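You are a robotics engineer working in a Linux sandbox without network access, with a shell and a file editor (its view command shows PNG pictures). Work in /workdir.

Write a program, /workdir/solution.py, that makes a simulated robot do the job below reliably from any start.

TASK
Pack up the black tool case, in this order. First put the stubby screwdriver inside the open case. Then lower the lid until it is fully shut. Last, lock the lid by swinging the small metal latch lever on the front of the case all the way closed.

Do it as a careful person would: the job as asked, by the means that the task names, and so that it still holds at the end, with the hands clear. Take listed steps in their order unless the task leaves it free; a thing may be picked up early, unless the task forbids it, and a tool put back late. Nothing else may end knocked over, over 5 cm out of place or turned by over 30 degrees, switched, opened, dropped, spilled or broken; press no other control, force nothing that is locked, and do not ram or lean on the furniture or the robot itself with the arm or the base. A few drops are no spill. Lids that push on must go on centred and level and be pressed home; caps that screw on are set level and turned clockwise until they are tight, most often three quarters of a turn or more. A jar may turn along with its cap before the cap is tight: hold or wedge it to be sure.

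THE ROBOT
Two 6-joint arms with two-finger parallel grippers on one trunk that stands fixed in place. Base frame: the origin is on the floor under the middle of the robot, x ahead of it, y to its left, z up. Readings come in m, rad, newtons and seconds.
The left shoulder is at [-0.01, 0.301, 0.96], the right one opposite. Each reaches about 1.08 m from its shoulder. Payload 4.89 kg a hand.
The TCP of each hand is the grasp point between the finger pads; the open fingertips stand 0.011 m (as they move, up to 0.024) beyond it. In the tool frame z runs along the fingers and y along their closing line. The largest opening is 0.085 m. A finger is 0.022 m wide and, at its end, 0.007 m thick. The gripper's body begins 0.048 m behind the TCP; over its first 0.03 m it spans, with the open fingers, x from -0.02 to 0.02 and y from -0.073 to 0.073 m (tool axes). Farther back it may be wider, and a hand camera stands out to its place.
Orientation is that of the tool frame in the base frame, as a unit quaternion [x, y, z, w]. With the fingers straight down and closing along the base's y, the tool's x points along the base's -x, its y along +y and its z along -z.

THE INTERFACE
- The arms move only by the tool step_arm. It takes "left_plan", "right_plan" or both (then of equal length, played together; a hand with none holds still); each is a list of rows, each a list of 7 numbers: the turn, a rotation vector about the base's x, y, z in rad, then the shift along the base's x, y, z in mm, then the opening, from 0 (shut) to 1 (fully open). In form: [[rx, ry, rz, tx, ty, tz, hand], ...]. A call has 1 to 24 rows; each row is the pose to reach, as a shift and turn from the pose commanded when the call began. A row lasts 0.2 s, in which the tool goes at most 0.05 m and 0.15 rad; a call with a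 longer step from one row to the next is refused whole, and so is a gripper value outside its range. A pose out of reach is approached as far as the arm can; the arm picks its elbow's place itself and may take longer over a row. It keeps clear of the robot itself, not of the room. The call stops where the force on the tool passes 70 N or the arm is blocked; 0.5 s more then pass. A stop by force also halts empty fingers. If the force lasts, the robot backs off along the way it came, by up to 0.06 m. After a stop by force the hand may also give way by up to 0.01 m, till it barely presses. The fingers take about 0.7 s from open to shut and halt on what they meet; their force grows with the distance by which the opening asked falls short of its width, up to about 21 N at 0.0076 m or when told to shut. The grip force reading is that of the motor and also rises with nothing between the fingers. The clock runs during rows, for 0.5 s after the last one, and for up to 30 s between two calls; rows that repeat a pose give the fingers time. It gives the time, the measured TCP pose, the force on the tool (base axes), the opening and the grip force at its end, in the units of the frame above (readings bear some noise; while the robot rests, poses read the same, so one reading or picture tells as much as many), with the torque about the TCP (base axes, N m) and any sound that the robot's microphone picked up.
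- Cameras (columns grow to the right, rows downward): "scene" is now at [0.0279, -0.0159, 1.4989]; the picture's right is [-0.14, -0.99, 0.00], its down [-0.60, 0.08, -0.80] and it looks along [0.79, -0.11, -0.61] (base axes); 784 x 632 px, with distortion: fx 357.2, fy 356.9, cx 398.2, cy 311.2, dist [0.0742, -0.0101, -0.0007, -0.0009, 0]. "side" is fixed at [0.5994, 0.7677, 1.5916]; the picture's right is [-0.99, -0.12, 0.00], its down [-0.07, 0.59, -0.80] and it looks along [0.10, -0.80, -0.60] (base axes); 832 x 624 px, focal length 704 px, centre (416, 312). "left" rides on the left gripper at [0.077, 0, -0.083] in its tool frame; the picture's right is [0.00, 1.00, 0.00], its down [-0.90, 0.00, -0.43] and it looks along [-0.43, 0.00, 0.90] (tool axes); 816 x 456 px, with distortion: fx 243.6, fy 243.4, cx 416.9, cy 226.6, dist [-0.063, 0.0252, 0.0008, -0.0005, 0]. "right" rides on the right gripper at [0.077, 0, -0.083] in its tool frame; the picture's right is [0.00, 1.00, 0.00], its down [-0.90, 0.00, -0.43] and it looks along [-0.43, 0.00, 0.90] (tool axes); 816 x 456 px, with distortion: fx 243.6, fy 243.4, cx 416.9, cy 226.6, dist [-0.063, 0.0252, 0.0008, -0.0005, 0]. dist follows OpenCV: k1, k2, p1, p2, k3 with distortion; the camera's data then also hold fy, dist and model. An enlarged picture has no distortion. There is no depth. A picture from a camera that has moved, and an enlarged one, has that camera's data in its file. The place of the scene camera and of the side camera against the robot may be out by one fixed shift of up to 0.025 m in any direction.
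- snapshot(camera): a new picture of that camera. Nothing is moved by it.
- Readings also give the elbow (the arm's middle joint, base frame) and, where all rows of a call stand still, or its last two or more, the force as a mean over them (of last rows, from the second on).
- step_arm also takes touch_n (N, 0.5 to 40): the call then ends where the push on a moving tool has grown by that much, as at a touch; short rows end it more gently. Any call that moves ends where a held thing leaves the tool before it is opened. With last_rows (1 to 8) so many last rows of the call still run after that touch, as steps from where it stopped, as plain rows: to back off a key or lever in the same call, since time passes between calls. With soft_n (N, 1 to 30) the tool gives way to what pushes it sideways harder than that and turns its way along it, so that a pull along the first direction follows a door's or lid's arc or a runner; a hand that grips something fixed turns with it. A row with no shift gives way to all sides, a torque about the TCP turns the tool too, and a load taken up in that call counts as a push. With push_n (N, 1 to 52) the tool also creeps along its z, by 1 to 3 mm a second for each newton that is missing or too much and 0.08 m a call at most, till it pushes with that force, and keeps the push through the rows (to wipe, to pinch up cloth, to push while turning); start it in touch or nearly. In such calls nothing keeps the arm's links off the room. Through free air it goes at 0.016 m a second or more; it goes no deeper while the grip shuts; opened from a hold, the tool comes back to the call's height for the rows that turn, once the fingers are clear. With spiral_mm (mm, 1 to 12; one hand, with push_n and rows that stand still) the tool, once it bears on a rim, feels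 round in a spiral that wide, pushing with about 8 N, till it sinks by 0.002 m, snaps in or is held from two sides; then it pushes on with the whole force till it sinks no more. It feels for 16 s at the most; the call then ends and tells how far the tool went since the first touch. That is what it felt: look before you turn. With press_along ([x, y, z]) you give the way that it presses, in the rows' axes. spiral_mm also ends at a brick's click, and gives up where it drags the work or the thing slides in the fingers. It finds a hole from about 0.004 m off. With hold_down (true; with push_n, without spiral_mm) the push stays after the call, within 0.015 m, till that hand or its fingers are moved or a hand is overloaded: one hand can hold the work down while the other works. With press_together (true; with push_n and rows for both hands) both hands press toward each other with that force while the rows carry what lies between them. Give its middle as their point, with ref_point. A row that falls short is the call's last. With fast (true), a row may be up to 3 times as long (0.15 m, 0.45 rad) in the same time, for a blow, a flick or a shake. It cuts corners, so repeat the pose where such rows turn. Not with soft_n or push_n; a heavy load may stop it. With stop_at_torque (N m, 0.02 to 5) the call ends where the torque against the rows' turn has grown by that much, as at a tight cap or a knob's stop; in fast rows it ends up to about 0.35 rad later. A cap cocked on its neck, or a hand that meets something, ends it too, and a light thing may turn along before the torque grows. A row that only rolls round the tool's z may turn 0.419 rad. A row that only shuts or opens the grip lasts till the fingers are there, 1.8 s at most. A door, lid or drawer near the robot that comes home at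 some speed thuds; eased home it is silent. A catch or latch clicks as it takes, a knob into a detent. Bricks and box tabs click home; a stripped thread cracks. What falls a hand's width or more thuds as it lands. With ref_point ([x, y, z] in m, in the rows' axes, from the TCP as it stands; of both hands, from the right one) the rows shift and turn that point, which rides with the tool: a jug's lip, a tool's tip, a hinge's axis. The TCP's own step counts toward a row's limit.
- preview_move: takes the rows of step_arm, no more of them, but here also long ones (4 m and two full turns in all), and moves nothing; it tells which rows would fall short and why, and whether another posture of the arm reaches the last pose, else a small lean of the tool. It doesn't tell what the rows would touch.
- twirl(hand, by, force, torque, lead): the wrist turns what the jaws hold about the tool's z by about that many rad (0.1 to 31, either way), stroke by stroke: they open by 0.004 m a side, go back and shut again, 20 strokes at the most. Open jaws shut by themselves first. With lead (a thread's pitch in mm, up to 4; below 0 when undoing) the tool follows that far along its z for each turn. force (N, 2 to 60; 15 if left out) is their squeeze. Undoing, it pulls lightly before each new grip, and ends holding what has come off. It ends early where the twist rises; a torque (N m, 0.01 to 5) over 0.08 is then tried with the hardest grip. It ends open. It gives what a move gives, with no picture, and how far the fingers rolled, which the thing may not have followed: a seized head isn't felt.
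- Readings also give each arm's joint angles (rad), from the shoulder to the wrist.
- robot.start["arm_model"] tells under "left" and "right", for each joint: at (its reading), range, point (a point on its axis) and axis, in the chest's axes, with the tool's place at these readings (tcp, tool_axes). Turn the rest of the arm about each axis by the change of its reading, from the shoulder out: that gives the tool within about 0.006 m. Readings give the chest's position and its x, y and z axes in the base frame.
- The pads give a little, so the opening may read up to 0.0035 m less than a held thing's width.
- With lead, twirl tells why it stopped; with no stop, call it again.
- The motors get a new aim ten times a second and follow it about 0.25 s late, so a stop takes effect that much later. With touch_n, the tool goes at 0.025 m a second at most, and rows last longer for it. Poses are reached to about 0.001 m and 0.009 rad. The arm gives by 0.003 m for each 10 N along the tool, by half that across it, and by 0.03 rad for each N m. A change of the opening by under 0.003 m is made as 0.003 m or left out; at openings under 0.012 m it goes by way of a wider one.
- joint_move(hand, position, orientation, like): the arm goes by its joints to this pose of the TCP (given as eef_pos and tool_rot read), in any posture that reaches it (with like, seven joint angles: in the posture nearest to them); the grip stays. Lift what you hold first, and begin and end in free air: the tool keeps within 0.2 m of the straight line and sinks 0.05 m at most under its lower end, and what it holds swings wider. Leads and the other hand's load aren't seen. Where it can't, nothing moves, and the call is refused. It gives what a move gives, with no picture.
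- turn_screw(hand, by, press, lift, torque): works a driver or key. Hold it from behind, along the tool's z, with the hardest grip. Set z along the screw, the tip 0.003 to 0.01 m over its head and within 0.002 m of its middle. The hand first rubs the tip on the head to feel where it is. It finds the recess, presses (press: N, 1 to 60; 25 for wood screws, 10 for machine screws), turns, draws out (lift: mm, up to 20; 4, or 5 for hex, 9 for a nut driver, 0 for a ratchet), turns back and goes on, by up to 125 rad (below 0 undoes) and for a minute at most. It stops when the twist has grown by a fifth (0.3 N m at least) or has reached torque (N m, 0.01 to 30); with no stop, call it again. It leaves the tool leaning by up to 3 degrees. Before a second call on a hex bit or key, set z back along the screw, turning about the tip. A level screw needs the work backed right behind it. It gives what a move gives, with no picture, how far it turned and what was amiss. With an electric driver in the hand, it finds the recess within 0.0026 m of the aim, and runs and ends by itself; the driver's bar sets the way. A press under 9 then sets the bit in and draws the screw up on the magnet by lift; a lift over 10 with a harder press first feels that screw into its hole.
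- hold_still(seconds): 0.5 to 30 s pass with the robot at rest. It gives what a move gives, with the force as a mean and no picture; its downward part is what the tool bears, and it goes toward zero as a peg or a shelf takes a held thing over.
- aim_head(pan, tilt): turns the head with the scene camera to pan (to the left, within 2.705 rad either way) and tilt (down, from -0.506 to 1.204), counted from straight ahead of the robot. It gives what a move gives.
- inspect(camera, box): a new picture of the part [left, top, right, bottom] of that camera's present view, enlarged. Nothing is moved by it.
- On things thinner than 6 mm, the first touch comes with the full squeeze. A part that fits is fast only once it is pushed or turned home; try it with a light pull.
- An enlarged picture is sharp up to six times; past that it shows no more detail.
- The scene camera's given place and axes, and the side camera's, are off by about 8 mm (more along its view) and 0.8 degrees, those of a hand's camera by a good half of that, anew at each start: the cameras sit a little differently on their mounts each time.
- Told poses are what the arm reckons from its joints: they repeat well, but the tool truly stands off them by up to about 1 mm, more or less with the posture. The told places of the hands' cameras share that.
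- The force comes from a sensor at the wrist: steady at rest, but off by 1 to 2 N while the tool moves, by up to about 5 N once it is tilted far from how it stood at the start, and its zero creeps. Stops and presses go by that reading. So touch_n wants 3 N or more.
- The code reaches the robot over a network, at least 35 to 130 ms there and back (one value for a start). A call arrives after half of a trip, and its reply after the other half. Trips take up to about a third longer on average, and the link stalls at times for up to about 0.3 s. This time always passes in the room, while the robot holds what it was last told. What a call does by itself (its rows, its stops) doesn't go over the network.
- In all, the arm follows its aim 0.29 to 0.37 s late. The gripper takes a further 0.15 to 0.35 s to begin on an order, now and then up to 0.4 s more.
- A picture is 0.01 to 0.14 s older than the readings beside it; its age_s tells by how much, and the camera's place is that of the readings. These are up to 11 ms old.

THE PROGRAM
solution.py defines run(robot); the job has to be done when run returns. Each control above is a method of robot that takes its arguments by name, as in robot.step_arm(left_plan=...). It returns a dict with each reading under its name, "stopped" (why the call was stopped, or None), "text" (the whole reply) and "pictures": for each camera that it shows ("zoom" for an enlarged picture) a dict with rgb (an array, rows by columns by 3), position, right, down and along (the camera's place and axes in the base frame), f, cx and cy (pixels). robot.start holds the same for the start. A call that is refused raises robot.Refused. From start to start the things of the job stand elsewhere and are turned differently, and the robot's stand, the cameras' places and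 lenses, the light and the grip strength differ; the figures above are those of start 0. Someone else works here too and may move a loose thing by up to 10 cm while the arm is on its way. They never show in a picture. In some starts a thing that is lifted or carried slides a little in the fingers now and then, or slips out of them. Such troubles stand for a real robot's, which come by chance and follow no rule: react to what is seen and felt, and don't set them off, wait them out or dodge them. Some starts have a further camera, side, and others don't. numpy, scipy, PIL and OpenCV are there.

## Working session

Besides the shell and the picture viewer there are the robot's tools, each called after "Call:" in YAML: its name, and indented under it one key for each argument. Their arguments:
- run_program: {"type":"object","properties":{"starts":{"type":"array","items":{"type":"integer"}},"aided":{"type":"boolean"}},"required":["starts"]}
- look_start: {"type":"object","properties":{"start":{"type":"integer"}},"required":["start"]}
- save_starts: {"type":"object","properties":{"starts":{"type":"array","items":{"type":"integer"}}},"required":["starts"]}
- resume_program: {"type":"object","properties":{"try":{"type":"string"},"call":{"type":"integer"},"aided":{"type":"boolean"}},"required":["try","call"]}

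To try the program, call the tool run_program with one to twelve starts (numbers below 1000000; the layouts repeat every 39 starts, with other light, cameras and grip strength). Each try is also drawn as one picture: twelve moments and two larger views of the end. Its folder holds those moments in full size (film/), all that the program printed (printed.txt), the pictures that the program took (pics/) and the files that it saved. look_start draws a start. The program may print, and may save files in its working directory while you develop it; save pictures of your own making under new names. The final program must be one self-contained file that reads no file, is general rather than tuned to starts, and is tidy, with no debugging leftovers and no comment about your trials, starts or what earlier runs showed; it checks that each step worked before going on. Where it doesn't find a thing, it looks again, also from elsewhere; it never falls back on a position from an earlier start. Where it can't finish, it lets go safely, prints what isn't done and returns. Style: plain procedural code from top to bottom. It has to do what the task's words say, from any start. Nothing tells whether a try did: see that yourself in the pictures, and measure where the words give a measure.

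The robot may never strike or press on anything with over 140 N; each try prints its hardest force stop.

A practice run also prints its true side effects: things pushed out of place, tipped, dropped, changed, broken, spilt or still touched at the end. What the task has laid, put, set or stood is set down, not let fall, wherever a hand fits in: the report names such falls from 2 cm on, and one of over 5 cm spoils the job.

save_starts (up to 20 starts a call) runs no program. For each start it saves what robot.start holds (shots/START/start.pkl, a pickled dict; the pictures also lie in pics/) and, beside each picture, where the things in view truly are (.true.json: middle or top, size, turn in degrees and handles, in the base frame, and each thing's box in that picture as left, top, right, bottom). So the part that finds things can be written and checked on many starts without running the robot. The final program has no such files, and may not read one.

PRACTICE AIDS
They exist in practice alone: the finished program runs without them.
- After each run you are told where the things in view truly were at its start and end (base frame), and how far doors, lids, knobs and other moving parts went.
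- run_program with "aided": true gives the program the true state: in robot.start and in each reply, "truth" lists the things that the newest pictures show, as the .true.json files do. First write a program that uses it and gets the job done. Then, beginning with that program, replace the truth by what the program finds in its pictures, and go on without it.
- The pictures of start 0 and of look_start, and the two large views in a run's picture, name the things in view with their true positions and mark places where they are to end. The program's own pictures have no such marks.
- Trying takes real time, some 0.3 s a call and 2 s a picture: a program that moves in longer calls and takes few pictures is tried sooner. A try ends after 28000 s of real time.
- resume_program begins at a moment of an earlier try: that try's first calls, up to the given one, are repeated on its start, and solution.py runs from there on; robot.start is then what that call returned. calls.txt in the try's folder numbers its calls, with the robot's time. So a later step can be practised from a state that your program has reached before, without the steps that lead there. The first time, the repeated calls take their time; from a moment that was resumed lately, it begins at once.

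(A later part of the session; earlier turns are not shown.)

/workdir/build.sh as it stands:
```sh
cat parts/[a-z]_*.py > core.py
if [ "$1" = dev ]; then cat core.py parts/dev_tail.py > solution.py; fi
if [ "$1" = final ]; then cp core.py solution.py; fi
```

```bash
cd /workdir && sh build.sh && sed -n 1,420p core.py
```

```text
"""Pack the tool case: lay the stubby screwdriver in it, lower the lid, swing the latch shut."""
import cv2
import numpy as np
from scipy import fft, ndimage
from scipy.optimize import least_squares
from scipy.spatial.transform import Rotation

X, Y, Z = np.eye(3)

# The robot, in m. The left arm mirrors the right one.
SIDE = {"left": 1, "right": -1}
RIGHT_ARM_BASE = np.array([0.06, -0.42, 0.96])
ARM_STRETCH = (0.22, 0.811)  # usable distance from the shoulder to the end of the forearm
WRIST_OFFSET, WRIST_LINK, TOOL_LENGTH = 0.134, 0.1, 0.242
SPINE_RADII = [0.06, 0.05, 0.06, 0.05, 0.06, 0.05, 0.05]  # the bulk of the wrist and the forearm
ROLL_LIMIT = 2.98
FULL_OPENING = 0.085
HAND_CAMERA = np.array([0.077, 0.0, -0.083])
PARKING = {"left": np.array([0.45, 0.62, 1.25]), "right": np.array([0.45, -0.62, 1.25])}
FINGERS_DOWN = np.diag([-1.0, 1.0, -1.0])
MOUNT_SPREAD = {"scene": np.repeat([0.012, 0.010], 3),  # how far a camera may sit shifted (m) and turned (rad)
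                "left": np.repeat([0.003, 0.004], 3), "right": np.repeat([0.003, 0.004], 3)}
JOINT_PLAY = 0.0015

# The case. Its frame lies on the table under its middle, x to the hinge, z up.
# A case pose is [x, y, z, yaw, lid angle]. The lid's frame lies in the hinge.
HINGE = np.array([0.117, 0.0, 0.120])
FLOOR = np.array([0.107, 0.202, 0.008])  # half depth, half width, height
CONTENTS_TOP = 0.04
WALL_BOXES = np.array([
    [[-0.117, -0.212, 0.0], [-0.107, 0.212, 0.120]], [[0.107, -0.212, 0.0], [0.117, 0.212, 0.120]],
    [[-0.117, -0.212, 0.0], [0.117, -0.202, 0.120]], [[-0.117, 0.202, 0.0], [0.117, 0.212, 0.120]]])
FITTING_BOXES = np.array([  # carrying handle, latch
    [[-0.160, -0.072, 0.062], [-0.115, 0.072, 0.082]], [[-0.146, -0.205, 0.084], [-0.115, -0.134, 0.128]]])
LID_BOXES = np.array([  # shell, handle
    [[-0.233, -0.211, 0.002], [-0.001, 0.211, 0.033]], [[-0.263, -0.052, 0.016], [-0.232, 0.052, 0.024]]])
LID_BAR = np.array([-0.2584, 0.0, 0.020])
BAR_OPENING = 0.024
LATCH_PIVOT = np.array([-0.122, -0.141, 0.092])
LATCH_TAB_RADIUS = 0.030
LEVER_RIM = np.array(  # points (y, z) round the closed lever and its hook, and the outward direction at each
    [[y, z, np.sign(y), 0] for y in (-0.005, 0.005) for z in (-0.007, -0.002, 0.003, 0.008, 0.044, 0.047)]
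    + [[y, 0.0555, 0, 1] for y in (-0.002, 0.002, 0.009, 0.014, 0.019)]
    + [[y, 0.0485, 0, -1] for y in (0.008, 0.017, 0.020)]
    + [[-0.002, -0.010, 0, -1], [0.002, -0.010, 0, -1], [0.022, 0.052, 1, 0], [-0.005, 0.052, -1, 0]])

# The screwdriver. A screwdriver pose is [x, y, z, yaw]: the thick part of the grip, and the way to the tip.
GRIP_HEIGHT = 0.0165
DRIVER_DIP = np.radians(7)  # the grip tapers, so the tip points down a little
GRIP_PROFILE = np.array([  # place along the axis, radius
    [-0.0215, 0.004], [-0.0195, 0.012], [-0.0165, 0.0155], [-0.012, 0.0175], [0.000, 0.0175], [0.008, 0.017],
    [0.015, 0.0155], [0.021, 0.0135], [0.027, 0.014], [0.030, 0.012], [0.0315, 0.006]])
SHAFT_PROFILE = np.array([[0.030, 0.003], [0.068, 0.003], [0.073, 0.001]])
DRIVER_SPHERES = np.array([[-0.006, 0.020], [0.016, 0.017], [0.040, 0.005], [0.055, 0.005], [0.070, 0.005]])
TEMPLATE_MM = 78  # half the side of a plan view that holds it
FAINT_EDGE = 0.03  # change of log colour per mm
SURE_MATCH, LIKELY_MATCH = 0.35, 0.27  # the score needed of one look alone, and of one that another bears out

# Two kinds of hold. It is carried by the grip's flanks. Where it lies too far off or too near a wall for that,
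# it is first drawn out by the grip's ends. The bite is how far the fingertips may reach past its axis.
BY_FLANKS = {"cost": 0, "turns": [0, 180], "pitches": range(-30, 51, 10), "along": 0.0, "span": 0.0,
             "thickness": 0.035, "opening": 0.058, "release": 0.050, "bite": (0.004, 0.02)}
BY_ENDS = {"cost": 10, "turns": [-90, 90], "pitches": [-30, -20, 20, 30, 40, 50], "along": 0.005, "span": 0.052,
           "thickness": 0.050, "opening": 0.072, "release": 0.068, "bite": (-0.005, -0.003)}
STAND_OFF = 0.08  # from here the hand takes its last look and goes straight in
HOVER = 0.04  # from this height it feels its way down
DRAW = 0.06

# Views for a hand's camera in degrees: azimuth, elevation and, for the case, the wrist's roll.
FROM_FRONT, FROM_ASIDE, FROM_ABOVE = (10, 35, 100), (40, 30, -15), (20, 70, -100)
OVERHEAD_VIEWS = (20, 80), (70, 65)
# Where to search for the screwdriver, in the case's frame.
SEARCH_PLACES = np.array([[-0.05, 0.36, 0], [0, 0.1, 0], [0.2, 0.4, 0], [0, -0.1, 0],
                          [-0.05, 0.65, 0], [0.2, 0.68, 0], [-0.18, 0.1, 0], [0, -0.38, 0]])


# ---------------------------------------------------------------- geometry

def unit(v):
    return v / np.linalg.norm(v, axis=-1, keepdims=True)


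def turn(axis, angle):
    """Rotation matrix, or a stack of them for an array of angles."""
    return Rotation.from_rotvec(np.multiply.outer(angle, axis)).as_matrix()


def frame(z, x):
    """Axes with z as given and x as near as it can be to the one given."""
    z = unit(z)
    y = unit(np.cross(z, x))
    return np.stack([np.cross(y, z), y, z], axis=-1)


def grid(*values):
    """All combinations of the values, one to a row."""
    return np.stack(np.meshgrid(*values, indexing="ij"), axis=-1).reshape(-1, len(values))


def driver_axes(yaw):
    return turn(Z, yaw) @ turn(Y, DRIVER_DIP)


def from_case(case, points):
    return points @ turn(Z, case[3]).T + case[:3]


def to_case(case, points):
    return (points - case[:3]) @ turn(Z, case[3])


def from_lid(case, points):
    return from_case(case, points @ turn(Y, case[4]).T + HINGE)


def to_lid(case, points):
    return (to_case(case, points) - HINGE) @ turn(Y, case[4])


def box_distance(points, boxes):
    """Distance of each point from the nearest of some axis-parallel boxes."""
    return np.min([np.linalg.norm(points - np.clip(points, low, high), axis=-1) for low, high in boxes], axis=0)


def rays_hit(eye, points, boxes, as_far_as=np.inf):
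    """Whether the ray from the eye (0) through each point (1) meets one of the boxes."""
    hit = np.zeros(points.shape[:-1], bool)
    for low, high in boxes:
        a, b = (low - eye) / (points - eye + 1e-12), (high - eye) / (points - eye + 1e-12)
        enter, leave = np.minimum(a, b).max(axis=-1), np.maximum(a, b).min(axis=-1)
        hit |= (enter < leave) & (leave > 0) & (enter < as_far_as)
    return hit


# ---------------------------------------------------------------- the arm's reach and bulk

def arm_posture(hand, p, R):
    """For tool poses: the arm's stretch, the wrist's bend and roll, and points along wrist and forearm."""
    mirror = np.array([1.0, -SIDE[hand], 1.0])
    x, z = R[..., 0] * mirror, R[..., 2] * mirror
    outer = p * mirror - TOOL_LENGTH * z - RIGHT_ARM_BASE
    across = np.minimum(WRIST_OFFSET / np.hypot(outer[..., 0], outer[..., 1]), 1.0)
    pan = np.arctan2(outer[..., 1], outer[..., 0]) - np.arcsin(across)
    normal = np.stack([-np.sin(pan), np.cos(pan), np.zeros_like(pan)], axis=-1)
    link = unit(np.cross(z, normal))
    middle = outer - WRIST_LINK * link
    inner = middle - WRIST_OFFSET * normal
    spine = [outer, (outer + middle) / 2, middle, (middle + inner) / 2, inner, 0.88 * inner, 0.76 * inner]
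    return {"stretch": np.linalg.norm(inner, axis=-1),
            "bend": np.arcsin(np.sum(z * normal, axis=-1)),
            "roll": np.arctan2(np.sum(np.cross(z, x) * link, axis=-1), -np.sum(x * link, axis=-1)),
            "spine": (np.stack(spine, axis=-2) + RIGHT_ARM_BASE) * mirror}


def reachable(hand, p, R, spare=0.0):
    posture = arm_posture(hand, p, R)
    return ((posture["stretch"] > ARM_STRETCH[0] + spare) & (posture["stretch"] < ARM_STRETCH[1] - spare)
            & (np.abs(posture["roll"]) < ROLL_LIMIT) & (np.abs(posture["bend"]) < 1.15))


def leaned_into_reach(hand, p, R):
    """The pose with the tool leaning toward the shoulder just enough for the arm to get there."""
    axis = unit(np.cross(p - RIGHT_ARM_BASE * [1, -SIDE[hand], 1], Z))
    leaned = turn(axis, np.radians(np.arange(0, 46, 3))) @ R
    return p, leaned[np.argmax(reachable(hand, p, leaned, spare=0.004))]


def fingertip(width):
    """How far the fingertips stand beyond the TCP at this opening."""
    return np.sqrt(0.05715 ** 2 - (width / 2 - 0.0053) ** 2) - 0.0324


def hand_spheres(width):
    """The hand from the fingertips to the wrist as spheres [x, y, z, radius] in the tool frame."""
    half, tip = width / 2, fingertip(width)
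    finger = [[x, half + 0.004, tip - 0.004, 0.005] for x in (-0.007, 0.007)]
    finger += [[0, half + 0.005, tip - 0.016, 0.011], [0, half + 0.004, tip - 0.034, 0.013],
               [0, half + 0.017, tip - 0.054, 0.015], [0, 0.038 + 0.65 * half, -0.055, 0.014],
               [0, 0.054 + 0.25 * half, -0.080, 0.012]]
    body = [[0, 0, -0.062, 0.022], [0.082, 0, -0.099, 0.020], [0.053, 0, -0.115, 0.012],
            [-0.040, 0, -0.097, 0.019], [-0.040, 0, -0.115, 0.019]]
    body += [[0, 0, z, 0.040] for z in (-0.118, -0.14, -0.165, -0.19, -0.215)]
    return np.vstack([finger, np.array(finger) * [1, -1, 1, 1], body])


def clearance(hand, p, R, spheres, case):
    """For stacked tool poses: the gap between the case and the given tool spheres or the arm."""
    centres = np.concatenate([p[:, None] + spheres[:, :3] @ R.transpose(0, 2, 1), arm_posture(hand, p, R)["spine"]], axis=1)
    radii = np.r_[spheres[:, 3], SPINE_RADII]
    distance = np.minimum(box_distance(to_case(case, centres), np.vstack([WALL_BOXES, FITTING_BOXES])),
                          box_distance(to_lid(case, centres), LID_BOXES))
    return (distance - radii).min(axis=1)


def way_between(hand, start, end, step=0.04):
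    """Poses along a straight line, the wrist rolling the way that keeps it within its range."""
    (p0, R0), (p1, R1) = start, end
    roll0, roll1 = arm_posture(hand, p0, R0)["roll"], arm_posture(hand, p1, R1)["roll"]
    fewest = max(1, int(np.ceil(np.linalg.norm(p1 - p0) / step)))
    for count in range(fewest, fewest + 120):
        p, z = np.linspace(p0, p1, count + 1), np.linspace(R0[:, 2], R1[:, 2], count + 1)
        R = frame(z, -X + 0.3 * Z)
        missing = np.linspace(roll0, roll1, count + 1) - arm_posture(hand, p, R)["roll"]
        R = R @ turn(Z, -SIDE[hand] * missing)
        if Rotation.from_matrix(R[1:] @ R[:-1].transpose(0, 2, 1)).magnitude().max() < 0.125:
            break
    return p[1:], R[1:]


def viewpoint(hand, target, distance, azimuth, elevation, roll, case):
    """The tool pose that aims the hand camera past the fingers at a target, as near to the wish as the arm gets.

    Angles are in degrees. The azimuth counts from the robot's side of the target toward the hand's own side,
    and the roll is that of the wrist joint.
    """
    options = grid(np.arange(-80, 81, 10), np.arange(10, 86, 5), np.arange(-150, 151, 30), [0.85, 1.0, 1.15, 1.3])
    az, el, rolls = np.radians(options[:, :3]).T
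    sight = np.stack([np.cos(el) * np.cos(az), -SIDE[hand] * np.cos(el) * np.sin(az), -np.sin(el)], axis=-1)
    R = frame(sight, -X - Z) @ turn(Z, rolls) @ turn(Y, np.radians(12))
    p = target - distance * options[:, 3:] * sight - R @ HAND_CAMERA
    cost = (np.hypot((options[:, 0] - azimuth) * np.cos(el), options[:, 1] - elevation)
            + 0.1 * np.abs(np.degrees(arm_posture(hand, p, R)["roll"]) - roll) + 50 * np.abs(options[:, 3] - 1))
    best = np.argsort(cost + 1000 * ~reachable(hand, p, R, spare=0.02))[:2000]
    clear = clearance(hand, p[best], R[best], hand_spheres(FULL_OPENING), case)
    best = best[np.argmax(np.minimum(clear, 0.04))]
    return p[best], R[best]


# ---------------------------------------------------------------- moving

readings = {}  # the newest reply of the robot
openings = {}  # per hand: the opening last asked for


def tool_pose(hand):
    return np.array(readings[f"{hand}_eef_pos"]), Rotation.from_quat(readings[f"{hand}_tool_rot"]).as_matrix()


def gap(hand):
    return readings[f"{hand}_gripper_width"]


def follow(robot, hand, p, R, **options):
    """Lead the hand through the poses and let it settle. Returns whether it got through without being stopped."""
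    p0, R0 = tool_pose(hand)
    p, R = np.array([p0, *p, p[-1], p[-1]]), np.array([R0, *R, R[-1], R[-1]])
    for base in range(0, len(p) - 1, 24):
        turns = Rotation.from_matrix(R[base + 1:base + 25] @ R[base].T).as_rotvec()
        shifts = 1000 * (p[base + 1:base + 25] - p[base])
        rows = np.column_stack([turns, shifts, np.full(len(turns), openings[hand] / FULL_OPENING)])
        try:
            readings.update(robot.step_arm(**{f"{hand}_plan": rows.tolist()}, **options))
        except robot.Refused:
            return False
        if readings["stopped"]:
            return False
    return True


def move(robot, hand, p, R, step=0.04, **options):
    return follow(robot, hand, *way_between(hand, tool_pose(hand), (p, R), step), **options)


def set_opening(robot, hand, width):
    openings[hand] = width
    readings.update(robot.step_arm(**{f"{hand}_plan": [[0, 0, 0, 0, 0, 0, width / FULL_OPENING]] * 3}))


def free_way(hand, start, end, spheres, case, lowest=0.0):
    """The shortest way that keeps clear of the case, rising and drawing back as far as that takes."""
    best_cost, best = np.inf, None
    for ahead, height in grid([1.0, -0.03, -0.15, -0.30], [lowest, 0.28, 0.45]):
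        vias = [leaned_into_reach(hand, np.array([min(p[0], case[0] + ahead), p[1], max(p[2], case[2] + height)]), R)
                for p, R in (start, end)]
        legs = [way_between(hand, a, b) for a, b in zip([start, *vias], [*vias, end])]
        p, R = (np.concatenate(part) for part in zip(*legs))
        shortfall = np.maximum(0.03 - clearance(hand, p, R, spheres, case), 0)
        length = np.linalg.norm(np.diff([start[0], *p], axis=0), axis=1).sum()
        cost = length / 0.03 + np.sum((shortfall / 0.01) ** 4) + 200 * np.sum(~reachable(hand, p, R))
        if cost < best_cost:
            best_cost, best = cost, (p, R)
    return best


def park(robot, hand, case):
    if np.linalg.norm(tool_pose(hand)[0] - PARKING[hand]) > 0.02:
        end = PARKING[hand], FINGERS_DOWN
        follow(robot, hand, *free_way(hand, tool_pose(hand), end, hand_spheres(FULL_OPENING), case, lowest=0.2))


def travel(robot, hand, p, R, width, case):
    """Take the empty hand to a pose through free air, with the other one out of its way."""
    park(robot, "left" if hand == "right" else "right", case)
    openings[hand] = width
    return follow(robot, hand, *free_way(hand, tool_pose(hand), (p, R), hand_spheres(width), case))


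# ---------------------------------------------------------------- pictures

mount_errors = {}  # per camera: how it is shifted and turned on its mount, in its own axes


def camera_pose(picture, error=None):
    """The camera's place and axes, corrected for how it sits on its mount."""
    error = mount_errors[picture["camera"]] if error is None else error
    axes = np.column_stack([picture["right"], picture["down"], picture["along"]])
    return picture["position"] + axes @ error[:3], axes @ Rotation.from_rotvec(error[3:]).as_matrix()


def project(picture, points, error=None):
    eye, axes = camera_pose(picture, error)
    local = (points - eye) @ axes
    flat = local[..., :2] / np.maximum(local[..., 2:], 1e-3)
    k1, k2 = picture.get("dist", (0, 0))[:2]
    square = np.minimum(np.sum(flat ** 2, axis=-1, keepdims=True), 4.0)
    return flat * (1 + k1 * square + k2 * square ** 2) * picture["f"] + [picture["cx"] - 0.5, picture["cy"] - 0.5]


def sample(image, pixels):
    return ndimage.map_coordinates(image, [pixels[..., 1], pixels[..., 0]], order=1, mode="nearest")


def brightness(picture):
    return cv2.GaussianBlur(picture["rgb"].astype(np.float32), (0, 0), 0.7).max(axis=2)


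def in_view(picture, points):
    """Whether points lie in the picture and, for a hand camera, not behind its own fingers."""
    pixels = project(picture, points)
    seen = np.all((pixels > 2) & (pixels < np.array(picture["rgb"].shape[1::-1]) - 3), axis=-1)
    if picture["camera"] in SIDE:
        (p, R), half, tip = picture["tool"], picture["width"] / 2, fingertip(picture["width"])
        finger = np.array([[[-0.013, half - 0.003, -0.04], [0.013, half + 0.010, tip + 0.003]],
                           [[-0.020, half - 0.012, -0.10], [0.020, half + 0.030, tip - 0.034]]])
        for mirror in ([1, 1, 1], [1, -1, 1]):
            seen &= ~rays_hit(HAND_CAMERA, (points - p) @ R * mirror, finger, as_far_as=1.0)
    return seen


def case_in_line(picture, case, points, as_far_as=np.inf, margin=0.0):
    """Whether the lines of sight to the points meet the case's walls, fittings or lid."""
    eye, grow = camera_pose(picture)[0], np.array([[-margin], [margin]])
    body = np.vstack([WALL_BOXES, FITTING_BOXES])
    return (rays_hit(to_case(case, eye), to_case(case, points), body + grow, as_far_as)
            | rays_hit(to_lid(case, eye), to_lid(case, points), LID_BOXES + grow, as_far_as))


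def look(robot, camera, points=None):
    """A picture from the camera, enlarged to show just the given points if there are any."""
    about = {"camera": camera}
    if camera in SIDE:
        about.update(tool=tool_pose(camera), width=gap(camera))
    picture = {**robot.snapshot(camera=camera)["pictures"][camera], **about}
    if points is None:
        return picture
    pixels, size = project(picture, points), np.array(picture["rgb"].shape[1::-1])
    low = np.clip(pixels.min(axis=0), 0, size - 60)
    high = np.clip(pixels.max(axis=0), low + 60, size)
    return {**robot.inspect(camera=camera, box=[int(v) for v in (*low, *high)])["pictures"]["zoom"], **about}


# ---------------------------------------------------------------- finding the case

def spot_case(picture, lid, heights):
    """A rough pose of the case, or None: where its shape covers dark pixels and has bright ones round it."""
    level = np.log(brightness(picture) + 10)
    dark, light = np.percentile(level, [1, 70])
    darkness = cv2.GaussianBlur(np.clip((light - level) / (light - dark), 0, 1) ** 2, (0, 0), 1.5)
    places = grid(np.arange(0.5, 1.21, 0.02), np.arange(-0.6, 0.61, 0.02), heights)
    shape, middle = np.array([0, 0, 0, 0, lid]), places.mean(axis=0)
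    along = np.linspace(-0.19, 0.19, 5)
    inside = np.vstack([grid([-0.115], along, [0.02, 0.10]), grid([0.11], along, [0.09]),
                        from_lid(shape, grid([-0.22, -0.13, -0.04], along, [0.0]))])
    outside = np.vstack([grid([-0.14], along, [0.0]), grid([-0.11, 0.0, 0.11], [-0.24, 0.24], [0.12]),
                         grid([0.14], along, [0.17]), from_lid(shape, grid([-0.2, -0.1], [-0.24, 0.24], [0.0])),
                         from_lid(shape, grid([-0.26], [-0.19, -0.1, 0.1, 0.19], [0.033]))])
    outside = outside[~case_in_line(picture, np.r_[middle, 0, lid], middle + outside)]
    best_score, best = 0.45, None
    for yaw in np.radians(np.arange(-30, 31, 10)):
        inner, outer = (sample(darkness, project(picture, places[:, None] + points @ turn(Z, yaw).T)).mean(axis=1)
                        for points in (inside, outside))
        if (inner - outer).max() > best_score:
            best_score, best = (inner - outer).max(), np.r_[places[np.argmax(inner - outer)], yaw, lid]
    return best


def case_edges(case):
    """Points along the case's rounded edges and the lid's bar: centres, directions and radii."""
    def rim(middle, z):
        return ([[middle + x, y, z, *Y, 0.002] for x in (-0.1145, 0.1145) for y in np.linspace(-0.19, 0.19, 30)]
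                + [[middle + x, y, z, *X, 0.002] for y in (-0.2088, 0.2088) for x in np.linspace(-0.095, 0.095, 20)])

    corners = [[*point, *Z, 0.012] for point in grid([-0.103, 0.103], [-0.197, 0.197], np.linspace(0.02, 0.1, 10))]
    bar = [[*(LID_BAR + y * Y), *Y, 0.004] for y in np.linspace(-0.03, 0.03, 10)]
    body = np.array(rim(0, 0.007) + rim(0, 0.1177) + corners)
    lid = np.array(rim(-HINGE[0], 0.004) + rim(-HINGE[0], 0.0312) + bar)
    centres = np.vstack([from_case(case, body[:, :3]), from_lid(case, lid[:, :3])])
    directions = np.vstack([body[:, 3:6], lid[:, 3:6] @ turn(Y, case[4]).T]) @ turn(Z, case[3]).T
    return centres, directions, np.r_[body[:, 6], lid[:, 6]]


def case_outline(eye, edges):
    """Both flanks of each edge as seen from the eye, and the outward direction there."""
    centres, directions, radii = edges
    outward = unit(np.cross(directions, centres - eye))
    outward = np.vstack([outward, -outward])
    return np.tile(centres, (2, 1)) + np.tile(radii, 2)[:, None] * outward, outward


def measure_outline(picture, case, reach):
    """Find the step from black to background within reach (m) of the case's expected outline.

    Returns the numbers of the outline points found, their pixels, the normals there, and how many were sought.
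    """
    edges = case_edges(case)
    points, outward = case_outline(camera_pose(picture)[0], edges)
    free = ~case_in_line(picture, case, points + 0.003 * outward)
    free &= ~case_in_line(picture, case, points + 0.012 * outward)
    numbers = np.flatnonzero(free & in_view(picture, points + 0.008 * outward) & in_view(picture, points))
    points, outward = points[numbers], outward[numbers]
```

```bash
cd /workdir && sed -n 420,720p core.py
```

```text
    points, outward = points[numbers], outward[numbers]
    pixels = project(picture, points)
    tangents = unit(project(picture, points + 0.001 * np.tile(edges[1], (2, 1))[numbers]) - pixels)
    normals = project(picture, points + reach * outward) - pixels
    normals -= tangents * np.sum(normals * tangents, axis=1, keepdims=True)
    span, normals = np.linalg.norm(normals, axis=1, keepdims=True), unit(normals)
    steps = np.arange(-60, 60.1, 0.5)
    profile = sample(brightness(picture), pixels[:, None] + steps[:, None] * normals[:, None])
    inner = np.roll(ndimage.maximum_filter1d(profile, 5, axis=1), 6, axis=1)
    outer = np.roll(ndimage.uniform_filter1d(profile, 3, axis=1), -4, axis=1)
    contrast = np.where(np.abs(steps) < np.clip(span, 3, 55), (outer + 12) / (inner + 12), 0)
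    rows, peak = np.arange(len(numbers))[:, None], contrast.argmax(axis=1)[:, None]
    near = peak + np.arange(-4, 8)
    rise = np.maximum(np.gradient(profile, axis=1)[rows, near], 1e-3) ** 3
    found = pixels + normals * (np.sum(rise * steps[near], axis=1) / rise.sum(axis=1))[:, None]
    clear = contrast.max(axis=1) > 1.35
    return numbers[clear], found[clear], normals[clear], len(numbers)


def fit_case(pictures, case, calibrate=(), keep_height=False):
    """Fit the case's pose to its outline in the pictures, and with it the mounts of the cameras named.

    Each picture may also be turned a little by the play in the joints.
    Returns the pose and the share of the outline that the pictures bear out.
    """
    def mounts(values):
        return {camera: values[5 + 6 * i:11 + 6 * i] * MOUNT_SPREAD[camera] for i, camera in enumerate(calibrate)}

    def misfits(values):
        edges, errors, distances = case_edges(values[:5]), {**mount_errors, **mounts(values)}, []
        plays = values[5 + 6 * len(calibrate):].reshape(-1, 3) * JOINT_PLAY
        for picture, play, (numbers, found, normals, _) in zip(pictures, plays, measured):
            error = errors[picture["camera"]] + np.r_[0, 0, 0, play]
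            points = case_outline(camera_pose(picture, error)[0], edges)[0][numbers]
            distances.append(np.sum((project(picture, points, error) - found) * normals, axis=1))
        return np.concatenate(distances)

    def residuals(values, tolerance):
        distances = misfits(values)
        height_change = keep_height * (values[2] - case[2])
        return np.r_[distances / np.hypot(1, distances / tolerance), values[5:], 1e5 * height_change]

    values = np.concatenate([case, *(mount_errors[camera] / MOUNT_SPREAD[camera] for camera in calibrate),
                             np.zeros(3 * len(pictures))])
    for reach in (0.03, 0.02, 0.008, 0.004, 0.003):
        measured = [measure_outline(picture, values[:5], reach) for picture in pictures]
        if sum(len(m[0]) for m in measured) < 20:
            return case, 0.0
        values = least_squares(residuals, values, args=(400 * reach,), x_scale="jac", max_nfev=12).x
        mount_errors.update(mounts(values))
    return values[:5], np.sum(np.abs(misfits(values)) < 1.5) / sum(m[3] for m in measured)


# ---------------------------------------------------------------- finding the screwdriver

def plan_view(picture, case, points):
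    """The picture's colours at a sheet of points, and which of them the camera can see."""
    pixels = project(picture, points).astype(np.float32)
    middle = tuple(np.array(pixels.shape[:2]) // 2)
    spacing = min(np.linalg.norm(np.diff(pixels, axis=axis)[middle]) for axis in (0, 1))
    smooth = cv2.GaussianBlur(picture["rgb"].astype(np.float32), (0, 0), float(np.clip(0.5 * spacing, 0.6, 4.0)))
    colours = cv2.remap(smooth, pixels[..., 0], pixels[..., 1], cv2.INTER_LINEAR, borderMode=cv2.BORDER_REPLICATE)
    some = points[::3, ::3]
    seen = in_view(picture, some) & ~case_in_line(picture, case, some, as_far_as=1.0, margin=0.002)
    return colours, np.kron(seen, np.ones((3, 3), bool))[:points.shape[0], :points.shape[1]]


def sheet(half):
    """A level square of points 1 mm apart."""
    steps = np.arange(-round(1000 * half), round(1000 * half) + 1) / 1000
    return grid(steps, steps, [0.0]).reshape(len(steps), len(steps), 3)


def hue_of(colours):
    """Colours without their brightness, so that shadows and gloss hardly show."""
    level = np.log(colours + 15)
    return level - level.mean(axis=2, keepdims=True)


def doubled_gradient(image):
    """The gradient as a complex number, squared, so that an edge reads the same whichever side is darker."""
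    image = cv2.GaussianBlur(image, (0, 0), 0.8)
    return (np.gradient(image, axis=0) + 1j * np.gradient(image, axis=1)) ** 2


def screwdriver_template(sight, yaw):
    """The lying screwdriver in a plan view along this line of sight.

    Returns five layers: the outline's directions on the grip's two flanks, its butt and the shaft; the grip's inside.
    """
    def silhouette(profile):
        angles = np.linspace(0, 2 * np.pi, 24, endpoint=False)
        points = np.array([[x, r * np.cos(a), r * np.sin(a)] for x, r in profile for a in angles])
        points = points @ driver_axes(yaw).T
        flat = 1000 * (points - np.outer(points[:, 2] / sight[2], sight))[:, 1::-1] + TEMPLATE_MM
        canvas = np.zeros((4 * (2 * TEMPLATE_MM + 1),) * 2, np.float32)
        cv2.fillConvexPoly(canvas, cv2.convexHull(np.round(4 * flat + 1.5).astype(np.int32)), 1.0)
        return cv2.resize(canvas, None, fx=0.25, fy=0.25, interpolation=cv2.INTER_AREA)

    grip = silhouette(GRIP_PROFILE)
    edges = doubled_gradient(np.maximum(grip, silhouette(SHAFT_PROFILE)))
    disc = cv2.getStructuringElement(cv2.MORPH_ELLIPSE, (9, 9))
    core, by_grip = cv2.erode(grip, disc), cv2.dilate(grip, disc) > 0
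    along, across = (sheet(TEMPLATE_MM / 1000) @ turn(Z, yaw)).transpose(2, 0, 1)[:2]
    flanks = by_grip & (along > -0.012)
    parts = edges * np.array([flanks & (across > 0), flanks & (across < 0), by_grip & ~flanks, ~by_grip])
    layers = np.array([*parts, core], np.complex64)
    return layers / np.abs(layers).sum(axis=(1, 2), keepdims=True)


def match_screwdriver(picture, case, centre, half, yaws):
    """Score a screwdriver at every place and yaw in a level area: its outline must show, round an even grey grip.

    Returns the best score at each place, and the poses that go with them.
    """
    points = centre + sheet(half + TEMPLATE_MM / 1000)
    colours, seen = plan_view(picture, case, points)
    hue = hue_of(colours)
    hue_edges = doubled_gradient(hue)
    gradients = np.dstack([hue_edges, 0.3 * doubled_gradient(np.log(colours.mean(axis=2) + 15))])
    edges = gradients.sum(axis=2) / (np.abs(gradients).sum(axis=2) + FAINT_EDGE ** 2) * seen
    even = FAINT_EDGE ** 2 / (np.abs(hue_edges).sum(axis=2) + FAINT_EDGE ** 2)
    grey = np.clip((1 - np.ptp(hue, axis=2)) / 0.3, 0, 1)
    dark = np.clip((200 - colours.max(axis=2)) / 50, 0, 1)
    size = [fft.next_fast_len(len(points))] * 2
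    spectra = fft.fft2(np.array([edges] * 4 + [even * grey * dark * seen], np.complex64), size)
    places = points[TEMPLATE_MM:-TEMPLATE_MM, TEMPLATE_MM:-TEMPLATE_MM]
    scores, best_yaws = np.full(places.shape[:2], -np.inf), np.zeros(places.shape[:2])
    for yaw in yaws:
        template = screwdriver_template(centre - camera_pose(picture)[0], yaw)
        shown = fft.ifft2(spectra * fft.fft2(template, size).conj())[:, :len(places), :len(places)].real
        score = np.maximum(shown[:4], 0.05).prod(axis=0) ** 0.25 * shown[4]
        best_yaws[score > scores] = yaw
        scores = np.maximum(scores, score)
    return scores, np.dstack([places, best_yaws])


def in_case(case, point):
    return bool(np.all(np.abs(to_case(case, point[:3])[:2]) < FLOOR[:2]))


def spot_screwdriver(picture, case, centre, half, least_score):
    """The pose of the screwdriver lying within a square of the table or of the case's floor, or None."""
    centre = np.r_[centre[:2], case[2] + GRIP_HEIGHT]
    scores, poses = match_screwdriver(picture, case, centre, half, np.radians(np.arange(0, 360, 8)))
    nearby = np.radians(grid([0, 180], np.arange(-12, 13, 2)).sum(axis=1))
    best_score, best = least_score, None
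    for _ in range(3):
        rough = poses[np.unravel_index(scores.argmax(), scores.shape)]
        scores[np.linalg.norm(poses[..., :3] - rough[:3], axis=2) < 0.02] = -np.inf
        place = rough[:3] + FLOOR * Z * in_case(case, rough)
        close, candidates = match_screwdriver(picture, case, place, 0.015, rough[3] + nearby)
        if close.max() > best_score:
            best_score, best = close.max(), candidates[np.unravel_index(close.argmax(), close.shape)]
    return best


# ---------------------------------------------------------------- planning the grasp and the place in the case

def floor_room(pictures, case):
    """A map of the case's floor in mm steps: how far it is to the nearest thing, wall or unseen part."""
    points = sheet(FLOOR[1] + 0.01) + (FLOOR[2] + 0.005) * Z
    floor = np.all(np.abs(points[..., :2]) < FLOOR[:2] - 0.004, axis=2)
    known, taken = np.zeros((2, *floor.shape), bool)
    for picture in pictures:
        colours, seen = plan_view(picture, case, from_case(case, points))
        if np.any(seen & floor):
            hue = cv2.GaussianBlur(hue_of(colours), (0, 0), 1.5)
            known |= seen & floor
            taken |= seen & floor & (np.linalg.norm(hue - np.median(hue[seen & floor], axis=0), axis=2) > 0.33)
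    return ndimage.distance_transform_edt(known & ~ndimage.binary_fill_holes(taken)) / 1000


def grasp_axes(yaw, pitch, lean):
    """Tool axes from above: turned about the vertical, pitched about the closing line and leaning along it."""
    return turn(Z, yaw) @ turn(X, lean) @ turn(Y, pitch) @ FINGERS_DOWN


def grasp_depth(R, widths):
    """Where along the tool the screwdriver's axis lies when the fingertips just clear the ground at these widths."""
    x, y, z = np.abs(R[:, 2]).T
    return np.max([fingertip(w) - (GRIP_HEIGHT - 0.002 - 0.011 * x - (w / 2 + 0.007) * y) / z for w in widths], axis=0)


def loaded_spheres(hold):
    """The spheres of the hand and of the screwdriver in it, whether or not the pads have turned it square."""
    axes = driver_axes(0.0)[:, 0] @ grasp_axes(hold["turn"], hold["pitch"], 0.0), hold["axis"]
    centres = [hold["depth"] * Z + np.outer(DRIVER_SPHERES[:, 0], axis) for axis in axes]
    return np.vstack([hand_spheres(hold["release"]), *(np.column_stack([c, DRIVER_SPHERES[:, 1]]) for c in centres)])


def tightness(gaps):
    """The cost of passing things at these distances."""
    return np.where(gaps > 0.002, (np.maximum(0.03 - gaps, 0) / 0.01) ** 2, np.inf)


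def plan_laying(hold, case, room):
    """The cost and the tool pose of the best way to lay the held screwdriver on a free part of the case's floor."""
    hand = hold["hand"]
    x, y, yaw, lean = grid(np.arange(-0.06, 0.061, 0.01), np.arange(-0.16, 0.161, 0.02),
                           np.radians(np.arange(0, 360, 15)), np.radians(np.arange(-30, 31, 10))).T
    R = grasp_axes(yaw, hold["pitch"], lean)
    drop = np.maximum(grasp_depth(R, (hold["thickness"], hold["release"])) - hold["depth"] - 0.002, 0)
    p = from_case(case, np.column_stack([x, y, FLOOR[2] + GRIP_HEIGHT + drop])) - hold["depth"] * R[:, :, 2]
    usable = reachable(hand, p, R, spare=0.003) & reachable(hand, p + HOVER * Z, R) & (drop < 0.008)
    if not usable.any():
        return np.inf, None
    p, R, drop, spheres = p[usable], R[usable], drop[usable], loaded_spheres(hold)
    centres = to_case(case, p[:, None] + spheres[:, :3] @ R.transpose(0, 2, 1))
    aside = sample(room, 1000 * centres[..., 1::-1] + len(room) // 2)
    free = (np.maximum(aside, centres[..., 2] - CONTENTS_TOP) - spheres[:, 3]).min(axis=1)
    rolling = np.abs(arm_posture(hand, p, R)["roll"] - arm_posture(hand, *hold["grasp"])["roll"])
    cost = tightness(free + 0.008) / 2 + drop / 0.003 + rolling / 3
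    p, R, cost = (values[np.argsort(cost)[:2000]] for values in (p, R, cost))
    cost += tightness(np.min([clearance(hand, p + rise * Z, R, spheres, case) for rise in (0.0, 0.15)], axis=0))
    best = np.argmin(cost)
    return cost[best], (p[best], R[best])


def plan_drawing(hold, case):
    """The cost and the tool pose of drawing the held screwdriver along the table toward the wrist."""
    p, R = hold["grasp"]
    p = p - DRAW * unit(R[:, 2] * [1, 1, 0])
    return tightness(clearance(hold["hand"], p[None], R[None], loaded_spheres(hold), case))[0], (p, R)


def possible_holds(hand, kind, driver, case, misses):
    """The holds of one kind that the hand can take, each with its cost. Being like an earlier miss adds to that."""
    skew, turns, pitch, lean = np.radians(grid(range(-20, 21, 10), kind["turns"], kind["pitches"], range(-24, 25, 4))).T
    R, axis = grasp_axes(driver[3] + turns + skew, pitch, lean), driver_axes(driver[3])[:, 0]
    tip, slope = fingertip(kind["thickness"]), kind["span"] / 2 * (R[:, :, 2] @ axis)
    depth = np.maximum(grasp_depth(R, (kind["thickness"], kind["opening"])), tip - kind["bite"][1] - slope)
    bite = tip - depth - np.abs(slope)
    p = driver[:3] + kind["along"] * axis - depth[:, None] * R[:, :, 2]
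    clear = [clearance(hand, p - back * R[:, :, 2], R, hand_spheres(kind["opening"]), case)
             for back in (0.0, STAND_OFF / 2, STAND_OFF)]
    cost = kind["cost"] + (pitch / 0.7) ** 2 + (skew / 0.25) ** 2 + (lean / 0.15) ** 2
    cost += ((bite.max() - bite) / 0.005) ** 3 + 1.5 * tightness(np.min(clear, axis=0))
    for place, axes in misses:
        likeness = 4 * (R[:, :, 1] @ axes[:, 1]) ** 2 + R[:, :, 0] @ axes[:, 0]
        cost += 1.5 * likeness * (np.linalg.norm(driver[:3] - place) < 0.04)
    usable = (reachable(hand, p, R, spare=0.003) & reachable(hand, p - STAND_OFF * R[:, :, 2], R)
              & (bite > kind["bite"][0]))
    return [{**kind, "kind": kind, "hand": hand, "turn": turns[i], "pitch": pitch[i], "depth": depth[i],
             "axis": axis @ R[i], "cost": cost[i], "grasp": (p[i], R[i])} for i in np.flatnonzero(usable)]


def best_hold(kind, driver, case, room, misses):
    """The best hold of one kind, with the tool poses for taking the screwdriver and for putting it down, or None."""
    holds = [hold for hand in SIDE for hold in possible_holds(hand, kind, driver, case, misses)]
    best_cost, best, weighed = np.inf, None, set()
    for hold in sorted(holds, key=lambda hold: hold["cost"]):
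        manner = hold["hand"], hold["turn"], hold["pitch"]
        if hold["cost"] < best_cost - 0.5 and manner not in weighed:
            weighed.add(manner)
            cost, hold["goal"] = plan_drawing(hold, case) if kind is BY_ENDS else plan_laying(hold, case, room)
            if hold["cost"] + cost < best_cost:
                best_cost, best = hold["cost"] + cost, hold
    return best


def plan_hold(driver, case, room, misses):
    """The hold that is easier to take, by the flanks or by the ends, or None if there is neither."""
    kinds = [BY_FLANKS] if in_case(case, driver) else [BY_FLANKS, BY_ENDS]
    holds = [best_hold(kind, driver, case, room, misses) for kind in kinds]
    return min(filter(None, holds), key=lambda hold: hold["cost"], default=None)


# ---------------------------------------------------------------- looking round

def look_at_case(robot, camera, case):
    body = from_case(case, grid([-0.16, 0.17], [-0.25, 0.25], [-0.01, 0.13]))
    return look(robot, camera, np.vstack([body, from_lid(case, grid([-0.3], [-0.25, 0.25], [-0.02, 0.05]))]))


def view_case(robot, hand, case, view):
    """A picture of the case from a hand's camera at the given azimuth, elevation and roll."""
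    target = from_case(case, np.array([0.02, 0.0, 0.08 + 0.07 * np.sin(case[4])]))
    travel(robot, hand, *viewpoint(hand, target, 0.5, *view, case), FULL_OPENING, case)
    return look_at_case(robot, hand, case)


def feel_height(robot, case):
    """Correct the case's height by touching the top of its front wall. Returns whether the wall was there."""
    on_wall = from_case(case, np.array([-0.112, -0.1, HINGE[2] + fingertip(0.0) - 0.0007]))
    p, R = leaned_into_reach("right", on_wall + 0.03 * Z, turn(Z, case[3]) @ FINGERS_DOWN)
    travel(robot, "right", p, R, 0.0, case)
    touched = not move(robot, "right", on_wall - 0.012 * Z, R, step=0.002, touch_n=3)
    if touched:
        case[2] += tool_pose("right")[0][2] - on_wall[2]
    move(robot, "right", p, R, step=0.015)
    return touched


def survey_case(robot):
    """Find the open case and measure it from all round. Returns its pose and the map of its floor, or None twice."""
    for pan, tilt in ((0.05, 0.68), (-0.4, 0.6), (0.5, 0.6), (0.0, 0.45)):
        readings.update(robot.aim_head(pan=pan, tilt=tilt))
        mount_errors.update({camera: np.zeros(6) for camera in MOUNT_SPREAD})
        case = spot_case(look(robot, "scene"), np.radians(85), np.arange(0.64, 0.93, 0.04))
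        if case is None:
```

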